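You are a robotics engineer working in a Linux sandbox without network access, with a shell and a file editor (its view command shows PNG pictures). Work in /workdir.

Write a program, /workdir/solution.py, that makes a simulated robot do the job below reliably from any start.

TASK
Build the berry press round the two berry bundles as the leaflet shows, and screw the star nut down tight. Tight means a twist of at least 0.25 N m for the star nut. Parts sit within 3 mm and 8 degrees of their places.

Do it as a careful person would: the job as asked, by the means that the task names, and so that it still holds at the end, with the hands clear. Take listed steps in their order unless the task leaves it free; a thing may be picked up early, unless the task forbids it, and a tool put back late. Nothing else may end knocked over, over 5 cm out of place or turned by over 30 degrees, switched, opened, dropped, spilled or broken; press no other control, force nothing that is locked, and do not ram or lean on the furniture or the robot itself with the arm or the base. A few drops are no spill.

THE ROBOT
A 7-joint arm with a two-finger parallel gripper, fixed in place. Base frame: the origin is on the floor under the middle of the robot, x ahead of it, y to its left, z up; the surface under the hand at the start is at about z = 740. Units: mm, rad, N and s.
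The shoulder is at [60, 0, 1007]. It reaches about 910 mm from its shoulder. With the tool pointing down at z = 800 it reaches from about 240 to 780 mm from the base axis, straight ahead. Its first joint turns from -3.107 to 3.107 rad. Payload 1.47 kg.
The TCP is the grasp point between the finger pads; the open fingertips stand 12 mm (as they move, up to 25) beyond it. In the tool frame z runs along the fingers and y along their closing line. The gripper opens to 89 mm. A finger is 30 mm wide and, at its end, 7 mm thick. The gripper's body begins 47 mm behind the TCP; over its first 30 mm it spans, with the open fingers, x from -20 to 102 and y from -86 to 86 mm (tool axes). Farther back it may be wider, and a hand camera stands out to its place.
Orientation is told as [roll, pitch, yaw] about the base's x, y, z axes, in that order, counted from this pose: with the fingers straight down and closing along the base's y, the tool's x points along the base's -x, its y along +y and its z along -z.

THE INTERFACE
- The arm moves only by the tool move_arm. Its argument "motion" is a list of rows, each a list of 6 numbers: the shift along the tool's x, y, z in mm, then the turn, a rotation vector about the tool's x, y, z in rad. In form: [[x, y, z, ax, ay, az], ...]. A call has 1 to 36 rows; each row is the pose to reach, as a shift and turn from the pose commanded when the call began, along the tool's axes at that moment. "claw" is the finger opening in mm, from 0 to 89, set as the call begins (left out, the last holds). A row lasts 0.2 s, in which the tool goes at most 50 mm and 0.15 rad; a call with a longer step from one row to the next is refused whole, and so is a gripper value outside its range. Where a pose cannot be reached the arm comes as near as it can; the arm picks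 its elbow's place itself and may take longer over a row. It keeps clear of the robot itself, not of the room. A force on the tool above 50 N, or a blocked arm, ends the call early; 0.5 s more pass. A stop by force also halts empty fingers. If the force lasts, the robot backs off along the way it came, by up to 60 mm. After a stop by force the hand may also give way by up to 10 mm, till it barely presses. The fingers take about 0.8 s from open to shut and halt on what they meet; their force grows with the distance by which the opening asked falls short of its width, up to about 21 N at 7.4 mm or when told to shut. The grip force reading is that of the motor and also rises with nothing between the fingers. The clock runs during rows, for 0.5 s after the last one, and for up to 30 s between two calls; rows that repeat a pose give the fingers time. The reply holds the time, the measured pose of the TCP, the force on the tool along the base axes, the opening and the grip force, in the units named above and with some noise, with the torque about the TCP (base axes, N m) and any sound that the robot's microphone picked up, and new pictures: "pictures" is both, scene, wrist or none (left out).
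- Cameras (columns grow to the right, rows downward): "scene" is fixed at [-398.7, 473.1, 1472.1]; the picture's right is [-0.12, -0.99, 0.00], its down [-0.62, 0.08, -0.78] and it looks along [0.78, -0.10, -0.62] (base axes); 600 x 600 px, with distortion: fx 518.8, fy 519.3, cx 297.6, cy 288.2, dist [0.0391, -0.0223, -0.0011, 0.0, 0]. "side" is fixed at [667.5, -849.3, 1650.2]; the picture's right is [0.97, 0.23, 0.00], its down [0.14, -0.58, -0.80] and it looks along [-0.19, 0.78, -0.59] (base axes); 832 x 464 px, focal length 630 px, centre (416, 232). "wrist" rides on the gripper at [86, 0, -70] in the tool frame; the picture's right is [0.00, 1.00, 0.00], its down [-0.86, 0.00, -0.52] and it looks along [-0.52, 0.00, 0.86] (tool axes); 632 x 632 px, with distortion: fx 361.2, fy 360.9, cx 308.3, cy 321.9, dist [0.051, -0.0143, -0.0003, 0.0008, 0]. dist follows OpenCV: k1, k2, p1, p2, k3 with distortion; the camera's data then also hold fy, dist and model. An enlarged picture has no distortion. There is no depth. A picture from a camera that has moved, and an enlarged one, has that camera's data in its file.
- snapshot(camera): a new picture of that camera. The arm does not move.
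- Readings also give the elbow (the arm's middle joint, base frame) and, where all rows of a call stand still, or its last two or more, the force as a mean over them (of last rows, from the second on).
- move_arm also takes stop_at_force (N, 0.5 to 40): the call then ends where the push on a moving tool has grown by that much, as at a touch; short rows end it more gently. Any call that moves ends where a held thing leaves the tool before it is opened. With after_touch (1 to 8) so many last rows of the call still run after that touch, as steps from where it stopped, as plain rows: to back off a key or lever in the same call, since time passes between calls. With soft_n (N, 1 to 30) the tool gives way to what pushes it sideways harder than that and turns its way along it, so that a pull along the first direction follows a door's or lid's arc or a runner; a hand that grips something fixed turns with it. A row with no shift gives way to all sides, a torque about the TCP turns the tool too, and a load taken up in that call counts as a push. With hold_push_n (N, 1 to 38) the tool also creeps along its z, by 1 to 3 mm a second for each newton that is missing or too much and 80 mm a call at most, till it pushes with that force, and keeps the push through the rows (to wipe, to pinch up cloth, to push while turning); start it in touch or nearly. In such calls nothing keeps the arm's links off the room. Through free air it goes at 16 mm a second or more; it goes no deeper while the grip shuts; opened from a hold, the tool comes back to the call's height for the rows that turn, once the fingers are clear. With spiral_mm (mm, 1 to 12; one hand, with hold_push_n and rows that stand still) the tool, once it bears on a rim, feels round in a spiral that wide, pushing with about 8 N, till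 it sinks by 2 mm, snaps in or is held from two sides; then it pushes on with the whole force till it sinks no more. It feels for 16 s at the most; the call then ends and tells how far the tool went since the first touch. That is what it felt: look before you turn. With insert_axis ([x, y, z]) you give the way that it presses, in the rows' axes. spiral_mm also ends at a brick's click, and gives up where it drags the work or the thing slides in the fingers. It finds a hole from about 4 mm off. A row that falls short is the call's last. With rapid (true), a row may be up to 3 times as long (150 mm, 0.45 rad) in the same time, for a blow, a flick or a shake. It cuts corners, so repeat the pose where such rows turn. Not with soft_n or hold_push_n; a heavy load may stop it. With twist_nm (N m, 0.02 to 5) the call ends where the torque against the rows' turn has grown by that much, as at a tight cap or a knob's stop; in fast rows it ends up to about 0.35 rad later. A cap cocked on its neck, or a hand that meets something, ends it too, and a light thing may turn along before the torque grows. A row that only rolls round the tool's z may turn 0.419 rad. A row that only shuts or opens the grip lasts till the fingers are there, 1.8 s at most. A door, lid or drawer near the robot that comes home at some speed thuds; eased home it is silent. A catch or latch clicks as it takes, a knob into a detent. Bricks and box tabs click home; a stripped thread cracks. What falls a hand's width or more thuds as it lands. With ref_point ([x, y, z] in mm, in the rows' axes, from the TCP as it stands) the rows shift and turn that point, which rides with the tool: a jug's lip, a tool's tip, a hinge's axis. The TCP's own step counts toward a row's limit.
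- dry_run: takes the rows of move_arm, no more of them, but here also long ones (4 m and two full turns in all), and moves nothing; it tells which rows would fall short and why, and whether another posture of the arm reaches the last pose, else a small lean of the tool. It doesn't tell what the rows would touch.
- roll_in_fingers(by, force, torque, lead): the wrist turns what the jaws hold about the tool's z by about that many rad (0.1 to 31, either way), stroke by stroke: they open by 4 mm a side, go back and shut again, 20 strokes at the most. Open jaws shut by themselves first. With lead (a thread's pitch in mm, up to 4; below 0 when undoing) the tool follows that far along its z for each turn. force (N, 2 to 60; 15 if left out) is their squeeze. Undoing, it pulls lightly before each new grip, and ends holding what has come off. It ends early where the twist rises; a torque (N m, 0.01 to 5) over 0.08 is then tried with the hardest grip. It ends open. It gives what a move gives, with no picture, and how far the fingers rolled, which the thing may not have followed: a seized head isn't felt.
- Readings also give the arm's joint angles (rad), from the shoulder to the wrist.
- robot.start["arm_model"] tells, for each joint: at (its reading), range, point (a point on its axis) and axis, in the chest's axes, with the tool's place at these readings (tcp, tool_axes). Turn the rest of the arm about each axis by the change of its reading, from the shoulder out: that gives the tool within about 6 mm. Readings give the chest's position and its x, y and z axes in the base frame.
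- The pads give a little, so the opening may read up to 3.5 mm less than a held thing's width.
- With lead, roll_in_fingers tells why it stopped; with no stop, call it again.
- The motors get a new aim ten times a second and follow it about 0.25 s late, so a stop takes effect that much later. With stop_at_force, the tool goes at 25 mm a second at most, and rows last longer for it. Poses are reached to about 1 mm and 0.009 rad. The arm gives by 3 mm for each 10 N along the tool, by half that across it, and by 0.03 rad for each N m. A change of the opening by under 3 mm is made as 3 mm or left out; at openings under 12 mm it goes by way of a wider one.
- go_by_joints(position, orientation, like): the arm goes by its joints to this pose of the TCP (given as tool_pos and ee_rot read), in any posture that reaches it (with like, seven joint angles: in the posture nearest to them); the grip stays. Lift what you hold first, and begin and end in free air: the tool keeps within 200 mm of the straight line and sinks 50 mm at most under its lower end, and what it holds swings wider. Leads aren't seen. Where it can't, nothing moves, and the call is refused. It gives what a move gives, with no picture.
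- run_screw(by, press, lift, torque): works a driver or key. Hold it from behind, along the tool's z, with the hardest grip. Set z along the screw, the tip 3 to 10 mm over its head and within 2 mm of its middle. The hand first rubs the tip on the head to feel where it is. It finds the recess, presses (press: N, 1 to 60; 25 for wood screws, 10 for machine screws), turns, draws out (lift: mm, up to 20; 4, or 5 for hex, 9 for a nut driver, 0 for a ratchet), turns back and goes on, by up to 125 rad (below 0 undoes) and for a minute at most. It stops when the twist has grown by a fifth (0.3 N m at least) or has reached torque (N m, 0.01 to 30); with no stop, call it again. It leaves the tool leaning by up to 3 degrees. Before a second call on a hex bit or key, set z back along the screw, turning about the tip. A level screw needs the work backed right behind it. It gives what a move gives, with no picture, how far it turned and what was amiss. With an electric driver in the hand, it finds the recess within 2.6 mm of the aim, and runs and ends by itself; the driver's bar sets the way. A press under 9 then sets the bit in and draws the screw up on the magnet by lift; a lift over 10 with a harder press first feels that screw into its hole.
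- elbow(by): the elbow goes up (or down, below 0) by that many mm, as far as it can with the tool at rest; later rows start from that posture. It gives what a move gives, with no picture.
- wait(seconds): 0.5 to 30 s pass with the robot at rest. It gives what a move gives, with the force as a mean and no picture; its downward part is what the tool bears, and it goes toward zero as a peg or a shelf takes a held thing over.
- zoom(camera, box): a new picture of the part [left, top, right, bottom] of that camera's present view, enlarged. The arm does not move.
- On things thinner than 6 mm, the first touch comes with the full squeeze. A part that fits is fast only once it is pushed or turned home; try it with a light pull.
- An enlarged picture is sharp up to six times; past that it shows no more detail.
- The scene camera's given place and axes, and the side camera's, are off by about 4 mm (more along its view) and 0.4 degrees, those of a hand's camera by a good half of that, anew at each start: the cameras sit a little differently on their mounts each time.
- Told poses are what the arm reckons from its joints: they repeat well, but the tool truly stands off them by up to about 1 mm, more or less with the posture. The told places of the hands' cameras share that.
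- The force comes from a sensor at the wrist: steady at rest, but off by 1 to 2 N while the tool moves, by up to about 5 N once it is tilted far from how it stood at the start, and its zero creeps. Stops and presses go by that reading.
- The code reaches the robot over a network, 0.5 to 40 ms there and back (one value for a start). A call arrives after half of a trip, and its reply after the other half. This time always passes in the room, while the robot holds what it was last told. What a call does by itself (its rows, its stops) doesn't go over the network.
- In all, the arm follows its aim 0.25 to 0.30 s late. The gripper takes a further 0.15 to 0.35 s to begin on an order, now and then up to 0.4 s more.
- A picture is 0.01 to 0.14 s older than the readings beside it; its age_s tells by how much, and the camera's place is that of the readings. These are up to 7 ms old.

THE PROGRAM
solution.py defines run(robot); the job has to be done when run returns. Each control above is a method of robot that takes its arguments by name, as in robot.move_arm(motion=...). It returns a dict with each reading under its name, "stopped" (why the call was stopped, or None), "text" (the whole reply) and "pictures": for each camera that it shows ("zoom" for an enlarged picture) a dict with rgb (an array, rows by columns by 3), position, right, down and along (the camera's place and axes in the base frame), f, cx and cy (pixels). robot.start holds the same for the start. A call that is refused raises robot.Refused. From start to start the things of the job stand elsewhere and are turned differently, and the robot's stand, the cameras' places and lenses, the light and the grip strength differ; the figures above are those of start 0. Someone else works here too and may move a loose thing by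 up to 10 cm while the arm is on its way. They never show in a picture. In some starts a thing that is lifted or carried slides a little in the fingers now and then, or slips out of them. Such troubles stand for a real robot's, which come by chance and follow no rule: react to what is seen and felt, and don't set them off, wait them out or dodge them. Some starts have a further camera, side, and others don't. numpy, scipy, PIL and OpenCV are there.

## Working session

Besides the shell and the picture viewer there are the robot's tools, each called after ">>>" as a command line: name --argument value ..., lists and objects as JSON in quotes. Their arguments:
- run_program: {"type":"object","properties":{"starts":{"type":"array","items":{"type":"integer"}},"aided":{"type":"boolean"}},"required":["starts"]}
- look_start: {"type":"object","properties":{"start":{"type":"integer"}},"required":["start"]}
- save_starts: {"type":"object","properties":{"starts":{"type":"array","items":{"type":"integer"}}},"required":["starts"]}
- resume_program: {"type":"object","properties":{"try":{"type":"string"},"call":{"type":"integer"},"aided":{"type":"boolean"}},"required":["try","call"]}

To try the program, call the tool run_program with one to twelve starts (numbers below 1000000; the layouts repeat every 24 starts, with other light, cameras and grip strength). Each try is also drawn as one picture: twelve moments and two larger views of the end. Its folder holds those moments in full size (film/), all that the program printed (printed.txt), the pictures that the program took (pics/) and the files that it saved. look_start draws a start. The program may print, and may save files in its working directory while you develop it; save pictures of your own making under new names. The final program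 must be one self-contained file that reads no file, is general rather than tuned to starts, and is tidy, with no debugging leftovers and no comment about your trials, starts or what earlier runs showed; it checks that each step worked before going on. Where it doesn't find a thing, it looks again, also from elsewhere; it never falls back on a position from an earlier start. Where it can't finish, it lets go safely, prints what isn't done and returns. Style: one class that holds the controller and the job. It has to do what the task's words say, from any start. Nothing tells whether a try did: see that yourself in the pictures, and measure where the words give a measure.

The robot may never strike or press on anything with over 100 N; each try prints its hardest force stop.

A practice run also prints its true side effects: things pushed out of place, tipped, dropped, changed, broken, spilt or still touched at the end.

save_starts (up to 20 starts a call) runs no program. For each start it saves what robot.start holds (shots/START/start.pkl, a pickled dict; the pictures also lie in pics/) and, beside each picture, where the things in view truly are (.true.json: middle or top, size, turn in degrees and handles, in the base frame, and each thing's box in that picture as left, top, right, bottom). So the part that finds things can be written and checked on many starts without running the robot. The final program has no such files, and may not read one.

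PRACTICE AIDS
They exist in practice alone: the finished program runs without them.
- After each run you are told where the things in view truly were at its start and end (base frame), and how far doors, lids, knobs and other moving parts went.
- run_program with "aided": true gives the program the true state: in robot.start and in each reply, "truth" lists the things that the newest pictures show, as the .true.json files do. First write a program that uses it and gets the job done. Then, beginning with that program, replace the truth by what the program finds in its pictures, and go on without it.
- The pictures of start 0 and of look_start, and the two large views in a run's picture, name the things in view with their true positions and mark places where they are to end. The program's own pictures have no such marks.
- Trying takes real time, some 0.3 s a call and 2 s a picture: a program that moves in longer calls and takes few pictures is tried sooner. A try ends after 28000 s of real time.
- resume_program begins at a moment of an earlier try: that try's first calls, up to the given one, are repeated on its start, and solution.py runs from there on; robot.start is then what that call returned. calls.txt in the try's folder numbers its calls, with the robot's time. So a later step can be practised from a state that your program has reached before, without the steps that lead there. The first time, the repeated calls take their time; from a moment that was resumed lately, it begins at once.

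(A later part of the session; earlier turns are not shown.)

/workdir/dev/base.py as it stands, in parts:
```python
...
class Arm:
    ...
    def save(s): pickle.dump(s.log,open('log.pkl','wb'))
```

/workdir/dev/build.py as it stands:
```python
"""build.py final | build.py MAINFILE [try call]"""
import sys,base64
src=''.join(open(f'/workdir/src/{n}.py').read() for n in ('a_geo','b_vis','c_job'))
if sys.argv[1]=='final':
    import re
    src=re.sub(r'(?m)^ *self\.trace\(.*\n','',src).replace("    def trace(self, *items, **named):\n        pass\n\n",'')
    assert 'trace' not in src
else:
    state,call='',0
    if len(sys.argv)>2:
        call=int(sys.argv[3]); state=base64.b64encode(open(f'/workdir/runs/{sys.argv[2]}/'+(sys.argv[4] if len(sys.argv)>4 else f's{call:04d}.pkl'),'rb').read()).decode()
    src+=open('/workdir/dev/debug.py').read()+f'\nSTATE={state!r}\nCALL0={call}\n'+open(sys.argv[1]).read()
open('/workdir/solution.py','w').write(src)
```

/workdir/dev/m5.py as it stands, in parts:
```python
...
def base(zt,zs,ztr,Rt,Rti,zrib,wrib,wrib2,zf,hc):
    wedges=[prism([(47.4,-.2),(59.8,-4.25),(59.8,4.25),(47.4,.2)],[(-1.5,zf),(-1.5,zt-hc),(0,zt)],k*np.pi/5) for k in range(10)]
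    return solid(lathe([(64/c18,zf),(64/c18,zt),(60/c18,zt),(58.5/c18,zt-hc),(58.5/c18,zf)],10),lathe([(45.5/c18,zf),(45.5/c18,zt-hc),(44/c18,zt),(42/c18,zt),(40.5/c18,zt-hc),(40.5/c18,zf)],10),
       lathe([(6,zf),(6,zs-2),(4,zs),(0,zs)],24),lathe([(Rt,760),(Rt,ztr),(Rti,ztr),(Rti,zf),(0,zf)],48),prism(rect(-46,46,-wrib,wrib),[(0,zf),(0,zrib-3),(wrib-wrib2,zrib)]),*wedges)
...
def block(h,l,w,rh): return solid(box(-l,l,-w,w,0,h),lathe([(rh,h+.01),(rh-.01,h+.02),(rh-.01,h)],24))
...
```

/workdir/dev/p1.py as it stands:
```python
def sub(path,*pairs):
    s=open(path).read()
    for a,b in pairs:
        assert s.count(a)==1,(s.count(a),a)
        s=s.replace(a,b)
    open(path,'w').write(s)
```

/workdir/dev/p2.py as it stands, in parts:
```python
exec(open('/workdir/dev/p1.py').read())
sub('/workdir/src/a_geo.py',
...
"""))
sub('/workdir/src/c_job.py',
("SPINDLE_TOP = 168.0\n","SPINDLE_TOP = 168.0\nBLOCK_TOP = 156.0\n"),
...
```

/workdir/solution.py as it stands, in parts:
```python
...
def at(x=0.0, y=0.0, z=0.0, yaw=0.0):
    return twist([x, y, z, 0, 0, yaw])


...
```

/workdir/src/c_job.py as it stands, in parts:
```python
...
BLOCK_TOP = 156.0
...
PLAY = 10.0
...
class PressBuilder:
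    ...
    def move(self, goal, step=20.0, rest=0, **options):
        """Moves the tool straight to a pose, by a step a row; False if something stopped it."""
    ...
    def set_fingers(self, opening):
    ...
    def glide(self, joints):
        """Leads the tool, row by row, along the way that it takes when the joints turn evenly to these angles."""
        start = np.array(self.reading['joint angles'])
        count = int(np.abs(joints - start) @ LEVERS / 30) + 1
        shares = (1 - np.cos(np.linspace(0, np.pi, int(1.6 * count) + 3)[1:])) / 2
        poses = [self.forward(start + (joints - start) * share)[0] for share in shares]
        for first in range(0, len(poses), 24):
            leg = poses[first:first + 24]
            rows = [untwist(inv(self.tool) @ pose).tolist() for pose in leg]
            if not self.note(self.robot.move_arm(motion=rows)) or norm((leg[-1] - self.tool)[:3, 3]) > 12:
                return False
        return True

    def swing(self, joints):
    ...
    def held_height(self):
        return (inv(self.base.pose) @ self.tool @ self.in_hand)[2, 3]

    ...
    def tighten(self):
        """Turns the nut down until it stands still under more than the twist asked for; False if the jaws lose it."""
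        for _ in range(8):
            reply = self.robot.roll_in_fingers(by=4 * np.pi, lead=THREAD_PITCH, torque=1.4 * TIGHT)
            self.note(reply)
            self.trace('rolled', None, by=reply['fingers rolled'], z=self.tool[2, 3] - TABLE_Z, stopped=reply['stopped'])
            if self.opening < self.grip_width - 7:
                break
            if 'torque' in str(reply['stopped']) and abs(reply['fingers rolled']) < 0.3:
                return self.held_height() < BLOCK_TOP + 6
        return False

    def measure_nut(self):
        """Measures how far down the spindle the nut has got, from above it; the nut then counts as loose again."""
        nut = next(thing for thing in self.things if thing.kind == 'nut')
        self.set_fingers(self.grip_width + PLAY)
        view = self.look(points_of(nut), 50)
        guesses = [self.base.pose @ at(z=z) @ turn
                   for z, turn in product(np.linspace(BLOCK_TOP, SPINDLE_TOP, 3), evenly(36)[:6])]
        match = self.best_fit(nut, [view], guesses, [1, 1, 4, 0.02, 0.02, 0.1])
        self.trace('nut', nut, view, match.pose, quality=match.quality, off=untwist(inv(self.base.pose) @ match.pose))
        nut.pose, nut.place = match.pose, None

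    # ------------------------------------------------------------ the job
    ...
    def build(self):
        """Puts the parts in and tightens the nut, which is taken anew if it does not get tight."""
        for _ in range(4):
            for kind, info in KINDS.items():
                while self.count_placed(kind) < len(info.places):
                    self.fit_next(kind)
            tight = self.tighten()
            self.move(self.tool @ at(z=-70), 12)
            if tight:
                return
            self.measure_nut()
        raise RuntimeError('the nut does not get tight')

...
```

```bash
cd /workdir; cat > /tmp/e.py <<'E'
exec(open('/workdir/dev/p1.py').read())
sub('/workdir/src/c_job.py',
('''        """Turns the nut down until it stands still under more than the twist asked for; False if the jaws lose it."""
''','''        """Turns the nut until it stands still under more than the twist asked for; False if the jaws lose it."""
'''),
('''                return self.held_height() < BLOCK_TOP + 6
''','''                return True
'''),
('''    def measure_nut(self):
        """Measures how far down the spindle the nut has got, from above it; the nut then counts as loose again."""
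        nut = next(thing for thing in self.things if thing.kind == 'nut')
        self.set_fingers(self.grip_width + PLAY)
''','''    def on_block(self, nut):
        """Draws the hand up from the nut and measures it; True if it has got all the way down to the block."""
        self.move(self.tool @ at(z=-70), 12)
        self.set_fingers(max(self.opening, self.grip_width + PLAY))
'''),
('''        nut.pose, nut.place = match.pose, None
''','''        nut.pose = match.pose
        return match.quality > 0.45 and (inv(self.base.pose) @ nut.pose)[2, 3] < BLOCK_TOP + 2.5
'''),
('''            tight = self.tighten()
            self.move(self.tool @ at(z=-70), 12)
            if tight:
                return
            self.measure_nut()
''','''            nut = next(thing for thing in self.things if thing.kind == 'nut')
            tight = self.tighten()
            if self.on_block(nut) and tight:
                return
            nut.place = None
'''))
E
python /tmp/e.py; python dev/build.py final; python dev/unused.py; python dev/smoke.py 2>&1 | tail -3; awk 'length>120' solution.py; grep -nE "trace|truth|pickle|open\(" solution.py; diff dev/final_039.py solution.py
```

```text
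unused var outline_search score
unused var outline_search score
unused var outline_search score
undefined set()
missing attrs set()
first call go_by_joints {'position': [611.1379019309885, 115.83562053766872, 1195.489192607924], 'orientation': [1.244196967675748e-08, 0.5426705699803862, -2.934692474332169], 'like': [0.20670585616342257, -0.09229964226249
ok
1561a1562,1572
>     def threaded(self):
>         """Whether the held nut sits on the spindle and withstands a light pull."""
>         start = self.tool
>         if norm((start @ self.in_hand - self.base.pose)[:2, 3]) > 5:
>             return False
>         self.move(shifted(start, 5 * UP), 0.4, stop_at_force=6)
>         if (self.tool - start)[2, 3] > 2.5:
>             return False
>         self.note(self.robot.move_arm(motion=[[0.0] * 6] * 6, hold_push_n=1))
>         return True
> 
1563c1574
<         """Turns the held nut on the spindle under a light push; True if it then withstands a light pull."""
---
>         """Turns the held nut on the spindle under a light push; True if the thread has taken it."""
1568d1578
<         pressed = self.tool
1573,1577c1583
<         self.move(shifted(pressed, 5 * UP), 0.4, stop_at_force=6)
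<         if (self.tool - pressed)[2, 3] > 2.5:
<             return False
<         self.note(self.robot.move_arm(motion=[[0.0] * 6] * 6, hold_push_n=1))
<         return True
---
>         return self.threaded()
1580c1586
<         """Turns the nut down until it stands still under more than the twist asked for."""
---
>         """Turns the nut until it stands still under more than the twist asked for; False if the jaws lose it."""
1583a1590,1591
>             if self.opening < self.grip_width - 7:
>                 break
1585c1593
<                 return self.held_height() < BLOCK_TOP + 6
---
>                 return True
1587a1596,1606
>     def on_block(self, nut):
>         """Draws the hand up from the nut and measures it; True if it has got all the way down to the block."""
>         self.move(self.tool @ at(z=-70), 12)
>         self.set_fingers(max(self.opening, self.grip_width + PLAY))
>         view = self.look(points_of(nut), 50)
>         guesses = [self.base.pose @ at(z=z) @ turn
>                    for z, turn in product(np.linspace(BLOCK_TOP, SPINDLE_TOP, 3), evenly(36)[:6])]
>         match = self.best_fit(nut, [view], guesses, [1, 1, 4, 0.02, 0.02, 0.1])
>         nut.pose = match.pose
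>         return match.quality > 0.45 and (inv(self.base.pose) @ nut.pose)[2, 3] < BLOCK_TOP + 2.5
> 
1610a1630,1632
>         if part.kind == 'nut' and final and self.threaded():
>             self.held = None
>             return places[0]
1672,1678c1694,1704
<         for kind, info in KINDS.items():
<             while self.count_placed(kind) < len(info.places):
<                 self.fit_next(kind)
<         tight = self.tighten()
<         self.move(self.tool @ at(z=-70), 12)
<         if not tight:
<             raise RuntimeError('the nut does not get tight')
---
>         """Puts the parts in and tightens the nut, which is taken anew if it does not get tight."""
>         for _ in range(4):
>             for kind, info in KINDS.items():
>                 while self.count_placed(kind) < len(info.places):
>                     self.fit_next(kind)
>             nut = next(thing for thing in self.things if thing.kind == 'nut')
>             tight = self.tighten()
>             if self.on_block(nut) and tight:
>                 return
>             nut.place = None
>         raise RuntimeError('the nut does not get tight')
```

View /tmp/ep0.png

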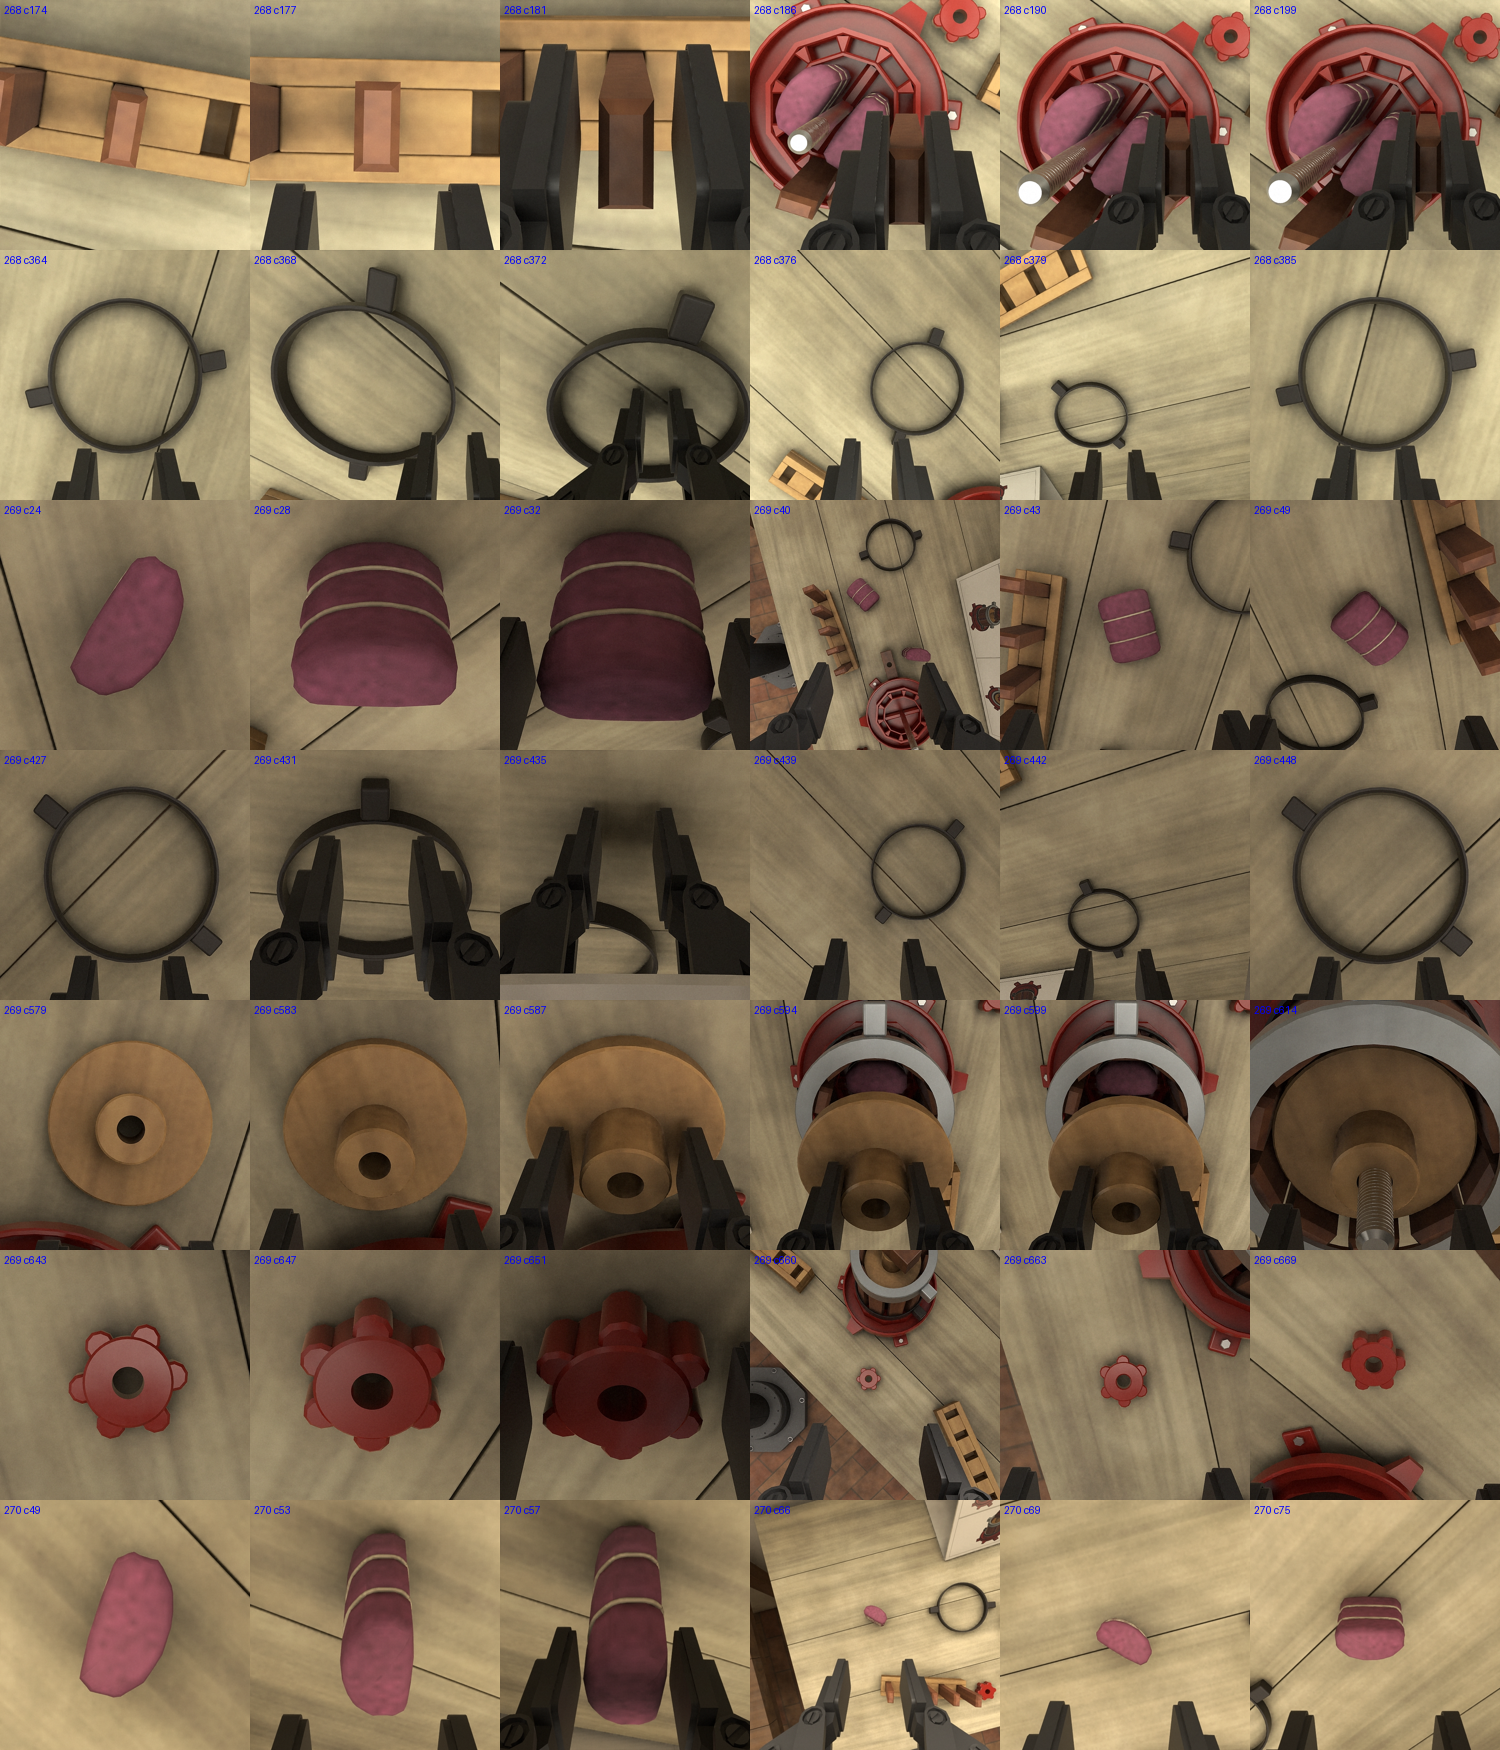

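>>> run_program --starts '[288,289,290,291,292,293,294,295,296,297,298,299]' --aided false

```text
start 288: the program ran to its end; ended at 1004 s after 491 calls; force stops 0; side effects: none; picture: runs/042_start288/film.png
truly, at the start (base frame, mm): berry bundle middle [391.0, 761.0, 776.0], turned 166.0 degrees; berry bundle middle [95.0, 619.0, 776.0], turned -177.0 degrees; oak stave middle [129.0, 537.0, 798.0], turned -61.0 degrees; oak stave middle [151.0, 499.0, 798.0], turned -61.0 degrees; oak stave middle [172.0, 460.0, 798.0], turned -61.0 degrees; oak stave middle [193.0, 421.0, 798.0], turned -61.0 degrees; oak stave middle [214.0, 383.0, 798.0], turned -61.0 degrees; oak stave middle [491.0, 196.0, 798.0], turned -49.0 degrees; oak stave middle [519.0, 162.0, 798.0], turned -49.0 degrees; oak stave middle [548.0, 129.0, 798.0], turned -49.0 degrees; oak stave middle [577.0, 96.0, 798.0], turned -49.0 degrees; oak stave middle [606.0, 63.0, 798.0], turned -49.0 degrees; black hoop middle [412.0, 558.0, 747.0], turned -41.0 degrees; rimmed top hoop middle [734.0, 162.0, 748.0], turned 175.0 degrees; pressing plate middle [710.0, -74.0, 760.0], turned 98.0 degrees; pressing block middle [372.0, 250.0, 751.0], turned 55.0 degrees
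truly, at the end (base frame, mm): berry bundle middle [462.0, 358.0, 798.0], turned -46.0 degrees; berry bundle middle [429.0, 392.0, 798.0], turned 135.0 degrees; oak stave middle [497.0, 367.0, 812.0], turned 171.0 degrees; oak stave middle [454.0, 323.0, 812.0], turned -81.0 degrees; oak stave middle [394.0, 382.0, 812.0], turned 171.0 degrees; oak stave middle [438.0, 426.0, 812.0], turned -81.0 degrees; oak stave middle [470.0, 421.0, 812.0], turned -117.0 degrees; oak stave middle [409.0, 411.0, 812.0], turned 135.0 degrees; oak stave middle [399.0, 351.0, 812.0], turned 27.0 degrees; oak stave middle [422.0, 328.0, 812.0], turned 63.0 degrees; oak stave middle [482.0, 338.0, 812.0], turned -44.0 degrees; oak stave middle [492.0, 398.0, 812.0], turned 27.0 degrees; black hoop middle [445.0, 374.0, 787.0], turned -44.0 degrees; rimmed top hoop middle [446.0, 375.0, 857.0], turned 135.0 degrees; pressing plate middle [445.0, 375.0, 854.0], turned 154.0 degrees; pressing block middle [445.0, 374.0, 885.0], turned 136.0 degrees
The press is built and the star nut is tight.

start 289: the program ran to its end; ended at 970 s after 480 calls; force stops 0; side effects: none; picture: runs/042_start289/film.png
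truly, at the start (base frame, mm): berry bundle middle [351.0, 388.0, 776.0], turned -70.0 degrees; berry bundle middle [133.0, 670.0, 776.0], turned -39.0 degrees; oak stave middle [161.0, 546.0, 798.0], turned -30.0 degrees; oak stave middle [199.0, 524.0, 798.0], turned -30.0 degrees; oak stave middle [237.0, 502.0, 798.0], turned -30.0 degrees; oak stave middle [276.0, 480.0, 798.0], turned -30.0 degrees; oak stave middle [314.0, 458.0, 798.0], turned -30.0 degrees; oak stave middle [565.0, 110.0, 798.0], turned -52.0 degrees; oak stave middle [592.0, 75.0, 798.0], turned -52.0 degrees; oak stave middle [619.0, 40.0, 798.0], turned -52.0 degrees; oak stave middle [646.0, 5.0, 798.0], turned -52.0 degrees; oak stave middle [672.0, -30.0, 798.0], turned -52.0 degrees; black hoop middle [344.0, 708.0, 747.0], turned -63.0 degrees; rimmed top hoop middle [704.0, 268.0, 748.0], turned 103.0 degrees; pressing plate middle [835.0, 111.0, 760.0], turned -65.0 degrees; pressing block middle [385.0, 263.0, 751.0], turned -131.0 degrees
truly, at the end (base frame, mm): berry bundle middle [500.0, 391.0, 798.0], turned 134.0 degrees; berry bundle middle [534.0, 358.0, 798.0], turned -45.0 degrees; oak stave middle [525.0, 324.0, 812.0], turned -81.0 degrees; oak stave middle [493.0, 329.0, 812.0], turned -117.0 degrees; oak stave middle [465.0, 382.0, 812.0], turned -9.0 degrees; oak stave middle [479.0, 411.0, 812.0], turned -45.0 degrees; oak stave middle [508.0, 426.0, 812.0], turned -81.0 degrees; oak stave middle [539.0, 421.0, 812.0], turned 63.0 degrees; oak stave middle [470.0, 352.0, 812.0], turned 28.0 degrees; oak stave middle [553.0, 338.0, 812.0], turned -45.0 degrees; oak stave middle [567.0, 366.0, 812.0], turned -9.0 degrees; oak stave middle [562.0, 398.0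, 812.0], turned 27.0 degrees; black hoop middle [516.0, 374.0, 787.0], turned -45.0 degrees; rimmed top hoop middle [516.0, 375.0, 857.0], turned 136.0 degrees; pressing plate middle [517.0, 374.0, 854.0], turned -26.0 degrees; pressing block middle [517.0, 375.0, 885.0], turned 135.0 degrees
The press is built and the star nut is tight.

start 290: the program ran to its end; ended at 995 s after 472 calls; force stops 0; side effects: none; picture: runs/042_start290/film.png
truly, at the start (base frame, mm): berry bundle middle [408.0, 277.0, 776.0], turned -170.0 degrees; berry bundle middle [335.0, 370.0, 776.0], turned 57.0 degrees; oak stave middle [152.0, 540.0, 798.0], turned -54.0 degrees; oak stave middle [178.0, 504.0, 798.0], turned -54.0 degrees; oak stave middle [204.0, 469.0, 798.0], turned -54.0 degrees; oak stave middle [230.0, 433.0, 798.0], turned -54.0 degrees; oak stave middle [256.0, 397.0, 798.0], turned -54.0 degrees; oak stave middle [563.0, 121.0, 798.0], turned -71.0 degrees; oak stave middle [577.0, 80.0, 798.0], turned -71.0 degrees; oak stave middle [592.0, 38.0, 798.0], turned -71.0 degrees; oak stave middle [606.0, -3.0, 798.0], turned -71.0 degrees; oak stave middle [620.0, -45.0, 798.0], turned -71.0 degrees; black hoop middle [431.0, 477.0, 747.0], turned 35.0 degrees; rimmed top hoop middle [736.0, 214.0, 748.0], turned 43.0 degrees; pressing plate middle [868.0, 128.0, 760.0], turned 79.0 degrees; pressing block middle [464.0, 170.0, 751.0], turned 95.0 degrees
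truly, at the end (base frame, mm): berry bundle middle [500.0, 320.0, 798.0], turned 134.0 degrees; berry bundle middle [533.0, 287.0, 798.0], turned -46.0 degrees; oak stave middle [568.0, 295.0, 812.0], turned 171.0 degrees; oak stave middle [465.0, 312.0, 812.0], turned 172.0 degrees; oak stave middle [479.0, 341.0, 812.0], turned -45.0 degrees; oak stave middle [508.0, 355.0, 812.0], turned -81.0 degrees; oak stave middle [540.0, 350.0, 812.0], turned -118.0 degrees; oak stave middle [470.0, 280.0, 812.0], turned 28.0 degrees; oak stave middle [492.0, 258.0, 812.0], turned -117.0 degrees; oak stave middle [525.0, 253.0, 812.0], turned -81.0 degrees; oak stave middle [553.0, 267.0, 812.0], turned -46.0 degrees; oak stave middle [562.0, 328.0, 812.0], turned 27.0 degrees; black hoop middle [517.0, 305.0, 787.0], turned -45.0 degrees; rimmed top hoop middle [516.0, 303.0, 857.0], turned 135.0 degrees; pressing plate middle [517.0, 303.0, 854.0], turned 109.0 degrees; pressing block middle [516.0, 304.0, 885.0], turned 136.0 degrees
The press is built and the star nut is tight.

start 291: the program ran to its end; ended at 925 s after 456 calls; force stops 0; side effects: none; picture: runs/042_start291/film.png
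truly, at the start (base frame, mm): berry bundle middle [186.0, 579.0, 776.0], turned -123.0 degrees; berry bundle middle [523.0, 421.0, 776.0], turned 62.0 degrees; oak stave middle [232.0, 364.0, 798.0], turned -43.0 degrees; oak stave middle [264.0, 334.0, 798.0], turned -43.0 degrees; oak stave middle [296.0, 304.0, 798.0], turned -43.0 degrees; oak stave middle [329.0, 274.0, 798.0], turned -43.0 degrees; oak stave middle [361.0, 244.0, 798.0], turned -43.0 degrees; oak stave middle [578.0, 102.0, 798.0], turned -45.0 degrees; oak stave middle [609.0, 71.0, 798.0], turned -45.0 degrees; oak stave middle [640.0, 39.0, 798.0], turned -45.0 degrees; oak stave middle [671.0, 8.0, 798.0], turned -45.0 degrees; oak stave middle [701.0, -23.0, 798.0], turned -45.0 degrees; black hoop middle [358.0, 503.0, 747.0], turned -25.0 degrees; rimmed top hoop middle [707.0, 200.0, 748.0], turned -118.0 degrees; pressing plate middle [849.0, 125.0, 760.0], turned 50.0 degrees; pressing block middle [165.0, 485.0, 751.0], turned -150.0 degrees
truly, at the end (base frame, mm): berry bundle middle [500.0, 321.0, 798.0], turned 134.0 degrees; berry bundle middle [533.0, 287.0, 798.0], turned -45.0 degrees; oak stave middle [470.0, 281.0, 812.0], turned -154.0 degrees; oak stave middle [465.0, 312.0, 812.0], turned -9.0 degrees; oak stave middle [508.0, 356.0, 812.0], turned -81.0 degrees; oak stave middle [540.0, 350.0, 812.0], turned -117.0 degrees; oak stave middle [479.0, 340.0, 812.0], turned -45.0 degrees; oak stave middle [493.0, 257.0, 812.0], turned 63.0 degrees; oak stave middle [524.0, 252.0, 812.0], turned 99.0 degrees; oak stave middle [553.0, 267.0, 812.0], turned -45.0 degrees; oak stave middle [568.0, 296.0, 812.0], turned -9.0 degrees; oak stave middle [562.0, 327.0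, 812.0], turned 27.0 degrees; black hoop middle [517.0, 304.0, 787.0], turned -45.0 degrees; rimmed top hoop middle [516.0, 305.0, 857.0], turned -45.0 degrees; pressing plate middle [517.0, 304.0, 854.0], turned 83.0 degrees; pressing block middle [517.0, 304.0, 885.0], turned 135.0 degrees
The press is built and the star nut is tight.

start 292: the program ran to its end; ended at 1340 s after 648 calls; force stops 0; side effects: none; picture: runs/042_start292/film.png
truly, at the start (base frame, mm): berry bundle middle [122.0, 731.0, 776.0], turned 65.0 degrees; berry bundle middle [95.0, 450.0, 776.0], turned -148.0 degrees; oak stave middle [160.0, 483.0, 798.0], turned -37.0 degrees; oak stave middle [195.0, 457.0, 798.0], turned -37.0 degrees; oak stave middle [231.0, 431.0, 798.0], turned -37.0 degrees; oak stave middle [266.0, 405.0, 798.0], turned -37.0 degrees; oak stave middle [302.0, 379.0, 798.0], turned -37.0 degrees; oak stave middle [472.0, 132.0, 798.0], turned -40.0 degrees; oak stave middle [506.0, 104.0, 798.0], turned -40.0 degrees; oak stave middle [540.0, 76.0, 798.0], turned -40.0 degrees; oak stave middle [574.0, 48.0, 798.0], turned -40.0 degrees; oak stave middle [608.0, 20.0, 798.0], turned -40.0 degrees; black hoop middle [283.0, 614.0, 747.0], turned 72.0 degrees; rimmed top hoop middle [635.0, 235.0, 748.0], turned 62.0 degrees; pressing plate middle [776.0, 69.0, 760.0], turned 167.0 degrees; pressing block middle [183.0, 342.0, 751.0], turned -169.0 degrees
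truly, at the end (base frame, mm): berry bundle middle [429.0, 392.0, 798.0], turned 135.0 degrees; berry bundle middle [462.0, 359.0, 798.0], turned -45.0 degrees; oak stave middle [482.0, 338.0, 812.0], turned 135.0 degrees; oak stave middle [422.0, 329.0, 812.0], turned -117.0 degrees; oak stave middle [399.0, 351.0, 812.0], turned 27.0 degrees; oak stave middle [408.0, 411.0, 812.0], turned -45.0 degrees; oak stave middle [437.0, 426.0, 812.0], turned -81.0 degrees; oak stave middle [468.0, 421.0, 812.0], turned 63.0 degrees; oak stave middle [394.0, 383.0, 812.0], turned -9.0 degrees; oak stave middle [454.0, 324.0, 812.0], turned 99.0 degrees; oak stave middle [497.0, 366.0, 812.0], turned -9.0 degrees; oak stave middle [491.0, 398.0, 812.0], turned 27.0 degrees; black hoop middle [445.0, 374.0, 787.0], turned -46.0 degrees; rimmed top hoop middle [445.0, 376.0, 857.0], turned 135.0 degrees; pressing plate middle [446.0, 375.0, 854.0], turned -145.0 degrees; pressing block middle [446.0, 375.0, 885.0], turned 135.0 degrees
The press is built and the star nut is tight.

start 293: the program ran to its end; ended at 1038 s after 503 calls; force stops 0; side effects: none; picture: runs/042_start293/film.png
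truly, at the start (base frame, mm): berry bundle middle [574.0, 412.0, 776.0], turned 115.0 degrees; berry bundle middle [204.0, 505.0, 776.0], turned 178.0 degrees; oak stave middle [309.0, 413.0, 798.0], turned -39.0 degrees; oak stave middle [343.0, 385.0, 798.0], turned -39.0 degrees; oak stave middle [377.0, 357.0, 798.0], turned -39.0 degrees; oak stave middle [412.0, 330.0, 798.0], turned -39.0 degrees; oak stave middle [446.0, 302.0, 798.0], turned -39.0 degrees; oak stave middle [742.0, 33.0, 798.0], turned -65.0 degrees; oak stave middle [761.0, -7.0, 798.0], turned -65.0 degrees; oak stave middle [780.0, -47.0, 798.0], turned -65.0 degrees; oak stave middle [798.0, -87.0, 798.0], turned -65.0 degrees; oak stave middle [817.0, -126.0, 798.0], turned -65.0 degrees; black hoop middle [385.0, 622.0, 747.0], turned -129.0 degrees; rimmed top hoop middle [885.0, 97.0, 748.0], turned 54.0 degrees; pressing plate middle [718.0, 157.0, 760.0], turned 138.0 degrees; pressing block middle [536.0, 356.0, 751.0], turned 136.0 degrees
truly, at the end (base frame, mm): berry bundle middle [639.0, 252.0, 798.0], turned -45.0 degrees; berry bundle middle [605.0, 286.0, 798.0], turned 134.0 degrees; oak stave middle [585.0, 305.0, 812.0], turned 135.0 degrees; oak stave middle [646.0, 315.0, 812.0], turned -117.0 degrees; oak stave middle [614.0, 320.0, 812.0], turned 99.0 degrees; oak stave middle [571.0, 276.0, 812.0], turned -9.0 degrees; oak stave middle [576.0, 245.0, 812.0], turned 27.0 degrees; oak stave middle [598.0, 222.0, 812.0], turned -118.0 degrees; oak stave middle [630.0, 217.0, 812.0], turned -81.0 degrees; oak stave middle [659.0, 231.0, 812.0], turned -45.0 degrees; oak stave middle [674.0, 260.0, 812.0], turned -9.0 degrees; oak stave middle [669.0, 292.0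, 812.0], turned 27.0 degrees; black hoop middle [623.0, 268.0, 787.0], turned 135.0 degrees; rimmed top hoop middle [621.0, 269.0, 857.0], turned 135.0 degrees; pressing plate middle [622.0, 269.0, 854.0], turned 160.0 degrees; pressing block middle [623.0, 268.0, 885.0], turned 134.0 degrees
The press is built and the star nut is tight.

start 294: the program ran to its end; ended at 1000 s after 491 calls; force stops 0; side effects: none; picture: runs/042_start294/film.png
truly, at the start (base frame, mm): berry bundle middle [495.0, 646.0, 776.0], turned -18.0 degrees; berry bundle middle [256.0, 610.0, 776.0], turned -73.0 degrees; oak stave middle [207.0, 521.0, 798.0], turned -63.0 degrees; oak stave middle [227.0, 482.0, 798.0], turned -63.0 degrees; oak stave middle [248.0, 443.0, 798.0], turned -63.0 degrees; oak stave middle [268.0, 404.0, 798.0], turned -63.0 degrees; oak stave middle [288.0, 365.0, 798.0], turned -63.0 degrees; oak stave middle [610.0, 0.0, 798.0], turned -50.0 degrees; oak stave middle [638.0, -34.0, 798.0], turned -50.0 degrees; oak stave middle [666.0, -67.0, 798.0], turned -50.0 degrees; oak stave middle [694.0, -101.0, 798.0], turned -50.0 degrees; oak stave middle [722.0, -135.0, 798.0], turned -50.0 degrees; black hoop middle [476.0, 454.0, 747.0], turned -55.0 degrees; rimmed top hoop middle [688.0, 192.0, 748.0], turned -138.0 degrees; pressing plate middle [762.0, 51.0, 760.0], turned -73.0 degrees; pressing block middle [390.0, 234.0, 751.0], turned -172.0 degrees
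truly, at the end (base frame, mm): berry bundle middle [568.0, 252.0, 798.0], turned -45.0 degrees; berry bundle middle [535.0, 285.0, 798.0], turned 134.0 degrees; oak stave middle [505.0, 245.0, 812.0], turned -152.0 degrees; oak stave middle [500.0, 277.0, 812.0], turned 171.0 degrees; oak stave middle [515.0, 305.0, 812.0], turned -45.0 degrees; oak stave middle [543.0, 320.0, 812.0], turned -81.0 degrees; oak stave middle [575.0, 315.0, 812.0], turned -117.0 degrees; oak stave middle [528.0, 222.0, 812.0], turned 63.0 degrees; oak stave middle [560.0, 217.0, 812.0], turned 99.0 degrees; oak stave middle [588.0, 232.0, 812.0], turned -46.0 degrees; oak stave middle [602.0, 260.0, 812.0], turned -9.0 degrees; oak stave middle [598.0, 292.0, 812.0], turned 27.0 degrees; black hoop middle [551.0, 270.0, 787.0], turned -45.0 degrees; rimmed top hoop middle [551.0, 269.0, 857.0], turned -46.0 degrees; pressing plate middle [552.0, 268.0, 854.0], turned -50.0 degrees; pressing block middle [551.0, 269.0, 885.0], turned 135.0 degrees
The press is built and the star nut is tight.

start 295: the program ran to its end; ended at 1008 s after 498 calls; force stops 0; side effects: none; picture: runs/042_start295/film.png
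truly, at the start (base frame, mm): berry bundle middle [183.0, 357.0, 776.0], turned -4.0 degrees; berry bundle middle [558.0, 474.0, 776.0], turned 67.0 degrees; oak stave middle [131.0, 536.0, 798.0], turned -36.0 degrees; oak stave middle [167.0, 511.0, 798.0], turned -36.0 degrees; oak stave middle [203.0, 485.0, 798.0], turned -36.0 degrees; oak stave middle [239.0, 459.0, 798.0], turned -36.0 degrees; oak stave middle [274.0, 434.0, 798.0], turned -36.0 degrees; oak stave middle [434.0, 135.0, 798.0], turned -27.0 degrees; oak stave middle [473.0, 115.0, 798.0], turned -27.0 degrees; oak stave middle [512.0, 95.0, 798.0], turned -27.0 degrees; oak stave middle [551.0, 75.0, 798.0], turned -27.0 degrees; oak stave middle [590.0, 55.0, 798.0], turned -27.0 degrees; black hoop middle [426.0, 564.0, 747.0], turned 143.0 degrees; rimmed top hoop middle [639.0, 251.0, 748.0], turned -7.0 degrees; pressing plate middle [715.0, 14.0, 760.0], turned -107.0 degrees; pressing block middle [114.0, 441.0, 751.0], turned -67.0 degrees
truly, at the end (base frame, mm): berry bundle middle [464.0, 357.0, 798.0], turned 134.0 degrees; berry bundle middle [497.0, 322.0, 798.0], turned -45.0 degrees; oak stave middle [528.0, 363.0, 812.0], turned -153.0 degrees; oak stave middle [518.0, 302.0, 812.0], turned 135.0 degrees; oak stave middle [489.0, 288.0, 812.0], turned -81.0 degrees; oak stave middle [435.0, 315.0, 812.0], turned -153.0 degrees; oak stave middle [430.0, 347.0, 812.0], turned 171.0 degrees; oak stave middle [504.0, 385.0, 812.0], turned 62.0 degrees; oak stave middle [472.0, 391.0, 812.0], turned -80.0 degrees; oak stave middle [444.0, 376.0, 812.0], turned 135.0 degrees; oak stave middle [457.0, 293.0, 812.0], turned 63.0 degrees; oak stave middle [533.0, 331.0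, 812.0], turned -10.0 degrees; black hoop middle [481.0, 340.0, 787.0], turned 135.0 degrees; rimmed top hoop middle [482.0, 340.0, 857.0], turned -45.0 degrees; pressing plate middle [482.0, 340.0, 854.0], turned -59.0 degrees; pressing block middle [481.0, 339.0, 885.0], turned -45.0 degrees
The press is built and the star nut is tight.

start 296: the program ran to its end; ended at 978 s after 482 calls; force stops 0; side effects: none; picture: runs/042_start296/film.png
truly, at the start (base frame, mm): berry bundle middle [171.0, 344.0, 776.0], turned 59.0 degrees; berry bundle middle [113.0, 598.0, 776.0], turned -39.0 degrees; oak stave middle [172.0, 463.0, 798.0], turned -48.0 degrees; oak stave middle [201.0, 430.0, 798.0], turned -48.0 degrees; oak stave middle [230.0, 397.0, 798.0], turned -48.0 degrees; oak stave middle [260.0, 365.0, 798.0], turned -48.0 degrees; oak stave middle [289.0, 332.0, 798.0], turned -48.0 degrees; oak stave middle [525.0, 60.0, 798.0], turned -45.0 degrees; oak stave middle [557.0, 29.0, 798.0], turned -45.0 degrees; oak stave middle [588.0, -3.0, 798.0], turned -45.0 degrees; oak stave middle [619.0, -34.0, 798.0], turned -45.0 degrees; oak stave middle [650.0, -65.0, 798.0], turned -45.0 degrees; black hoop middle [428.0, 426.0, 747.0], turned -167.0 degrees; rimmed top hoop middle [730.0, 195.0, 748.0], turned 45.0 degrees; pressing plate middle [862.0, 110.0, 760.0], turned -68.0 degrees; pressing block middle [347.0, 273.0, 751.0], turned -178.0 degrees
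truly, at the end (base frame, mm): berry bundle middle [499.0, 321.0, 798.0], turned 135.0 degrees; berry bundle middle [533.0, 287.0, 798.0], turned -45.0 degrees; oak stave middle [493.0, 258.0, 812.0], turned -117.0 degrees; oak stave middle [465.0, 312.0, 812.0], turned 171.0 degrees; oak stave middle [479.0, 341.0, 812.0], turned -45.0 degrees; oak stave middle [508.0, 355.0, 812.0], turned -81.0 degrees; oak stave middle [539.0, 350.0, 812.0], turned -117.0 degrees; oak stave middle [470.0, 280.0, 812.0], turned 27.0 degrees; oak stave middle [525.0, 252.0, 812.0], turned 99.0 degrees; oak stave middle [553.0, 267.0, 812.0], turned -45.0 degrees; oak stave middle [568.0, 296.0, 812.0], turned -9.0 degrees; oak stave middle [562.0, 327.0, 812.0], turned 27.0 degrees; black hoop middle [516.0, 303.0, 787.0], turned 136.0 degrees; rimmed top hoop middle [516.0, 304.0, 857.0], turned 135.0 degrees; pressing plate middle [516.0, 305.0, 854.0], turned -44.0 degrees; pressing block middle [517.0, 304.0, 885.0], turned 134.0 degrees
The press is built and the star nut is tight.

start 297: the program ran to its end; ended at 906 s after 477 calls; force stops 0; side effects: none; picture: runs/042_start297/film.png
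truly, at the start (base frame, mm): berry bundle middle [284.0, 240.0, 776.0], turned -113.0 degrees; berry bundle middle [134.0, 454.0, 776.0], turned -77.0 degrees; oak stave middle [230.0, 430.0, 798.0], turned -51.0 degrees; oak stave middle [258.0, 396.0, 798.0], turned -51.0 degrees; oak stave middle [286.0, 362.0, 798.0], turned -51.0 degrees; oak stave middle [314.0, 328.0, 798.0], turned -51.0 degrees; oak stave middle [342.0, 294.0, 798.0], turned -51.0 degrees; oak stave middle [606.0, 42.0, 798.0], turned -43.0 degrees; oak stave middle [638.0, 12.0, 798.0], turned -43.0 degrees; oak stave middle [670.0, -18.0, 798.0], turned -43.0 degrees; oak stave middle [703.0, -48.0, 798.0], turned -43.0 degrees; oak stave middle [735.0, -78.0, 798.0], turned -43.0 degrees; black hoop middle [491.0, 461.0, 747.0], turned 38.0 degrees; rimmed top hoop middle [744.0, 111.0, 748.0], turned 36.0 degrees; pressing plate middle [836.0, -35.0, 760.0], turned -79.0 degrees; pressing block middle [465.0, 151.0, 751.0], turned -11.0 degrees
truly, at the end (base frame, mm): berry bundle middle [568.0, 252.0, 798.0], turned -45.0 degrees; berry bundle middle [535.0, 285.0, 798.0], turned 135.0 degrees; oak stave middle [505.0, 246.0, 812.0], turned -153.0 degrees; oak stave middle [501.0, 276.0, 812.0], turned 171.0 degrees; oak stave middle [515.0, 305.0, 812.0], turned -45.0 degrees; oak stave middle [544.0, 320.0, 812.0], turned -81.0 degrees; oak stave middle [575.0, 314.0, 812.0], turned -117.0 degrees; oak stave middle [528.0, 223.0, 812.0], turned 63.0 degrees; oak stave middle [560.0, 218.0, 812.0], turned 99.0 degrees; oak stave middle [588.0, 232.0, 812.0], turned -45.0 degrees; oak stave middle [602.0, 260.0, 812.0], turned -9.0 degrees; oak stave middle [598.0, 292.0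, 812.0], turned 27.0 degrees; black hoop middle [550.0, 269.0, 787.0], turned -45.0 degrees; rimmed top hoop middle [552.0, 269.0, 857.0], turned 135.0 degrees; pressing plate middle [644.0, 103.0, 766.0], turned -164.0 degrees; pressing block middle [465.0, 151.0, 751.0], turned -11.0 degrees
Not finished: the plate cannot be gripped. Still to do: plate, block, nut, tightening the nut.

start 298: the program ran to its end; ended at 1002 s after 487 calls; force stops 0; side effects: none; picture: runs/042_start298/film.png
truly, at the start (base frame, mm): berry bundle middle [235.0, 316.0, 776.0], turned -25.0 degrees; berry bundle middle [267.0, 625.0, 776.0], turned -160.0 degrees; oak stave middle [186.0, 499.0, 798.0], turned -49.0 degrees; oak stave middle [215.0, 465.0, 798.0], turned -49.0 degrees; oak stave middle [244.0, 432.0, 798.0], turned -49.0 degrees; oak stave middle [273.0, 399.0, 798.0], turned -49.0 degrees; oak stave middle [302.0, 366.0, 798.0], turned -49.0 degrees; oak stave middle [599.0, 44.0, 798.0], turned -45.0 degrees; oak stave middle [630.0, 13.0, 798.0], turned -45.0 degrees; oak stave middle [661.0, -18.0, 798.0], turned -45.0 degrees; oak stave middle [692.0, -49.0, 798.0], turned -45.0 degrees; oak stave middle [723.0, -80.0, 798.0], turned -45.0 degrees; black hoop middle [429.0, 541.0, 747.0], turned -68.0 degrees; rimmed top hoop middle [753.0, 104.0, 748.0], turned -92.0 degrees; pressing plate middle [885.0, -134.0, 760.0], turned -173.0 degrees; pressing block middle [347.0, 280.0, 751.0], turned -101.0 degrees
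truly, at the end (base frame, mm): berry bundle middle [535.0, 286.0, 798.0], turned 134.0 degrees; berry bundle middle [568.0, 252.0, 798.0], turned -45.0 degrees; oak stave middle [506.0, 245.0, 812.0], turned -152.0 degrees; oak stave middle [500.0, 276.0, 812.0], turned 172.0 degrees; oak stave middle [514.0, 305.0, 812.0], turned -45.0 degrees; oak stave middle [544.0, 320.0, 812.0], turned -81.0 degrees; oak stave middle [575.0, 315.0, 812.0], turned -117.0 degrees; oak stave middle [528.0, 222.0, 812.0], turned 63.0 degrees; oak stave middle [560.0, 217.0, 812.0], turned 100.0 degrees; oak stave middle [588.0, 232.0, 812.0], turned -45.0 degrees; oak stave middle [603.0, 261.0, 812.0], turned -9.0 degrees; oak stave middle [598.0, 292.0, 812.0], turned 27.0 degrees; black hoop middle [551.0, 268.0, 787.0], turned -45.0 degrees; rimmed top hoop middle [552.0, 268.0, 857.0], turned -45.0 degrees; pressing plate middle [551.0, 269.0, 854.0], turned -124.0 degrees; pressing block middle [552.0, 269.0, 885.0], turned -44.0 degrees
The press is built and the star nut is tight.

start 299: the program ran to its end; ended at 1048 s after 499 calls; force stops 0; side effects: none; picture: runs/042_start299/film.png
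truly, at the start (base frame, mm): berry bundle middle [253.0, 343.0, 776.0], turned -143.0 degrees; berry bundle middle [226.0, 494.0, 776.0], turned -120.0 degrees; oak stave middle [319.0, 374.0, 798.0], turned -47.0 degrees; oak stave middle [349.0, 342.0, 798.0], turned -47.0 degrees; oak stave middle [378.0, 310.0, 798.0], turned -47.0 degrees; oak stave middle [408.0, 277.0, 798.0], turned -47.0 degrees; oak stave middle [438.0, 245.0, 798.0], turned -47.0 degrees; oak stave middle [662.0, 6.0, 798.0], turned -45.0 degrees; oak stave middle [693.0, -25.0, 798.0], turned -45.0 degrees; oak stave middle [724.0, -56.0, 798.0], turned -45.0 degrees; oak stave middle [756.0, -87.0, 798.0], turned -45.0 degrees; oak stave middle [787.0, -118.0, 798.0], turned -45.0 degrees; black hoop middle [487.0, 543.0, 747.0], turned 53.0 degrees; rimmed top hoop middle [732.0, 92.0, 748.0], turned 136.0 degrees; pressing plate middle [870.0, -17.0, 760.0], turned 160.0 degrees; pressing block middle [528.0, 4.0, 751.0], turned -52.0 degrees
truly, at the end (base frame, mm): berry bundle middle [605.0, 214.0, 798.0], turned 135.0 degrees; berry bundle middle [639.0, 180.0, 798.0], turned -46.0 degrees; oak stave middle [576.0, 175.0, 812.0], turned -153.0 degrees; oak stave middle [586.0, 234.0, 812.0], turned -45.0 degrees; oak stave middle [646.0, 243.0, 812.0], turned -117.0 degrees; oak stave middle [614.0, 249.0, 812.0], turned 99.0 degrees; oak stave middle [571.0, 206.0, 812.0], turned -9.0 degrees; oak stave middle [599.0, 151.0, 812.0], turned -117.0 degrees; oak stave middle [630.0, 147.0, 812.0], turned -81.0 degrees; oak stave middle [659.0, 161.0, 812.0], turned -44.0 degrees; oak stave middle [673.0, 190.0, 812.0], turned -9.0 degrees; oak stave middle [668.0, 221.0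, 812.0], turned 27.0 degrees; black hoop middle [623.0, 198.0, 787.0], turned 135.0 degrees; rimmed top hoop middle [622.0, 198.0, 857.0], turned 134.0 degrees; pressing plate middle [622.0, 198.0, 854.0], turned 168.0 degrees; pressing block middle [622.0, 198.0, 885.0], turned -45.0 degrees
The press is built and the star nut is tight.
```

```bash
cd /workdir; cp solution.py dev/final_042.py; rm -rf dev/src_042; cp -r src dev/src_042; python dev/episodes.py 042; tail -45 runs/042_start297/calls.txt | awk '{printf "%s:%s:%s  ", $1,$2,$4} END{print ""}'; cat > dev/last.py <<'E'
import glob,os,sys
from PIL import Image, ImageDraw
folder='/workdir/runs/'+sys.argv[1]; n=int(sys.argv[2])
calls=[l.split() for l in open(folder+'/calls.txt')]
z=[c[0] for c in calls if c[3]=='zoom']
fs=sorted(glob.glob(folder+'/pics/*_zoom.png'),key=lambda f:int(os.path.basename(f).split('_')[0]))
sel=list(zip(z[-len(fs):],fs))[-n:]
S=400;m=Image.new('RGB',(4*S,(n+3)//4*S))
for k,(c,f) in enumerate(sel):
    i=Image.open(f).convert('RGB');i.thumbnail((S,S));ImageDraw.Draw(i).text((4,4),c+' '+os.path.basename(f),fill=(0,0,255));m.paste(i,(k%4*S,k//4*S))
m.save('/tmp/f2.png')
E
python dev/last.py 042_start297 12
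```

```text
runs/042_start288 491 []
runs/042_start289 479 []
runs/042_start290 471 []
runs/042_start291 456 []
runs/042_start292 645 [(38, 65.3, 5, 1039), (86, 144.5, 4, 1170), (447, 818.4, 5, 1169), (475, 879.6, 5, 1169)]
runs/042_start293 502 []
runs/042_start294 491 []
runs/042_start295 498 []
runs/042_start296 482 [(447, 754.6, 3, 1096)]
runs/042_start297 477 [(386, 665.0, 4, 1096), (423, 761.7, 3, 1016), (460, 821.8, 4, 1169)]
runs/042_start298 487 [(427, 743.8, 3, 1095)]
runs/042_start299 498 []
9
433:774.3:zoom  434:775.9:move_arm  435:778.6:move_arm  436:779.8:move_arm  437:781.4:move_arm  438:782.8:go_by_joints  439:783.8:wait  440:783.9:zoom  441:787.3:go_by_joints  442:788.3:wait  443:788.3:zoom  444:799.1:go_by_joints  445:801.1:move_arm  446:802.1:wait  447:802.1:zoom  448:803.1:move_arm  449:805.7:move_arm  450:806.7:wait  451:806.8:zoom  452:808.8:move_arm  453:811.1:move_arm  454:812.9:go_by_joints  455:814.7:go_by_joints  456:816.9:move_arm  457:818.5:move_arm  458:820.8:go_by_joints  459:821.8:wait  460:821.8:zoom  461:824.3:go_by_joints  462:825.3:wait  463:825.4:zoom  464:830.3:go_by_joints  465:831.4:wait  466:831.4:zoom  467:833.7:go_by_joints  468:834.7:wait  469:834.8:zoom  470:848.9:go_by_joints  471:849.9:wait  472:849.9:zoom  473:875.9:go_by_joints  474:876.9:wait  475:877.0:zoom  476:902.8:move_arm  477:905.8:move_arm  
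```

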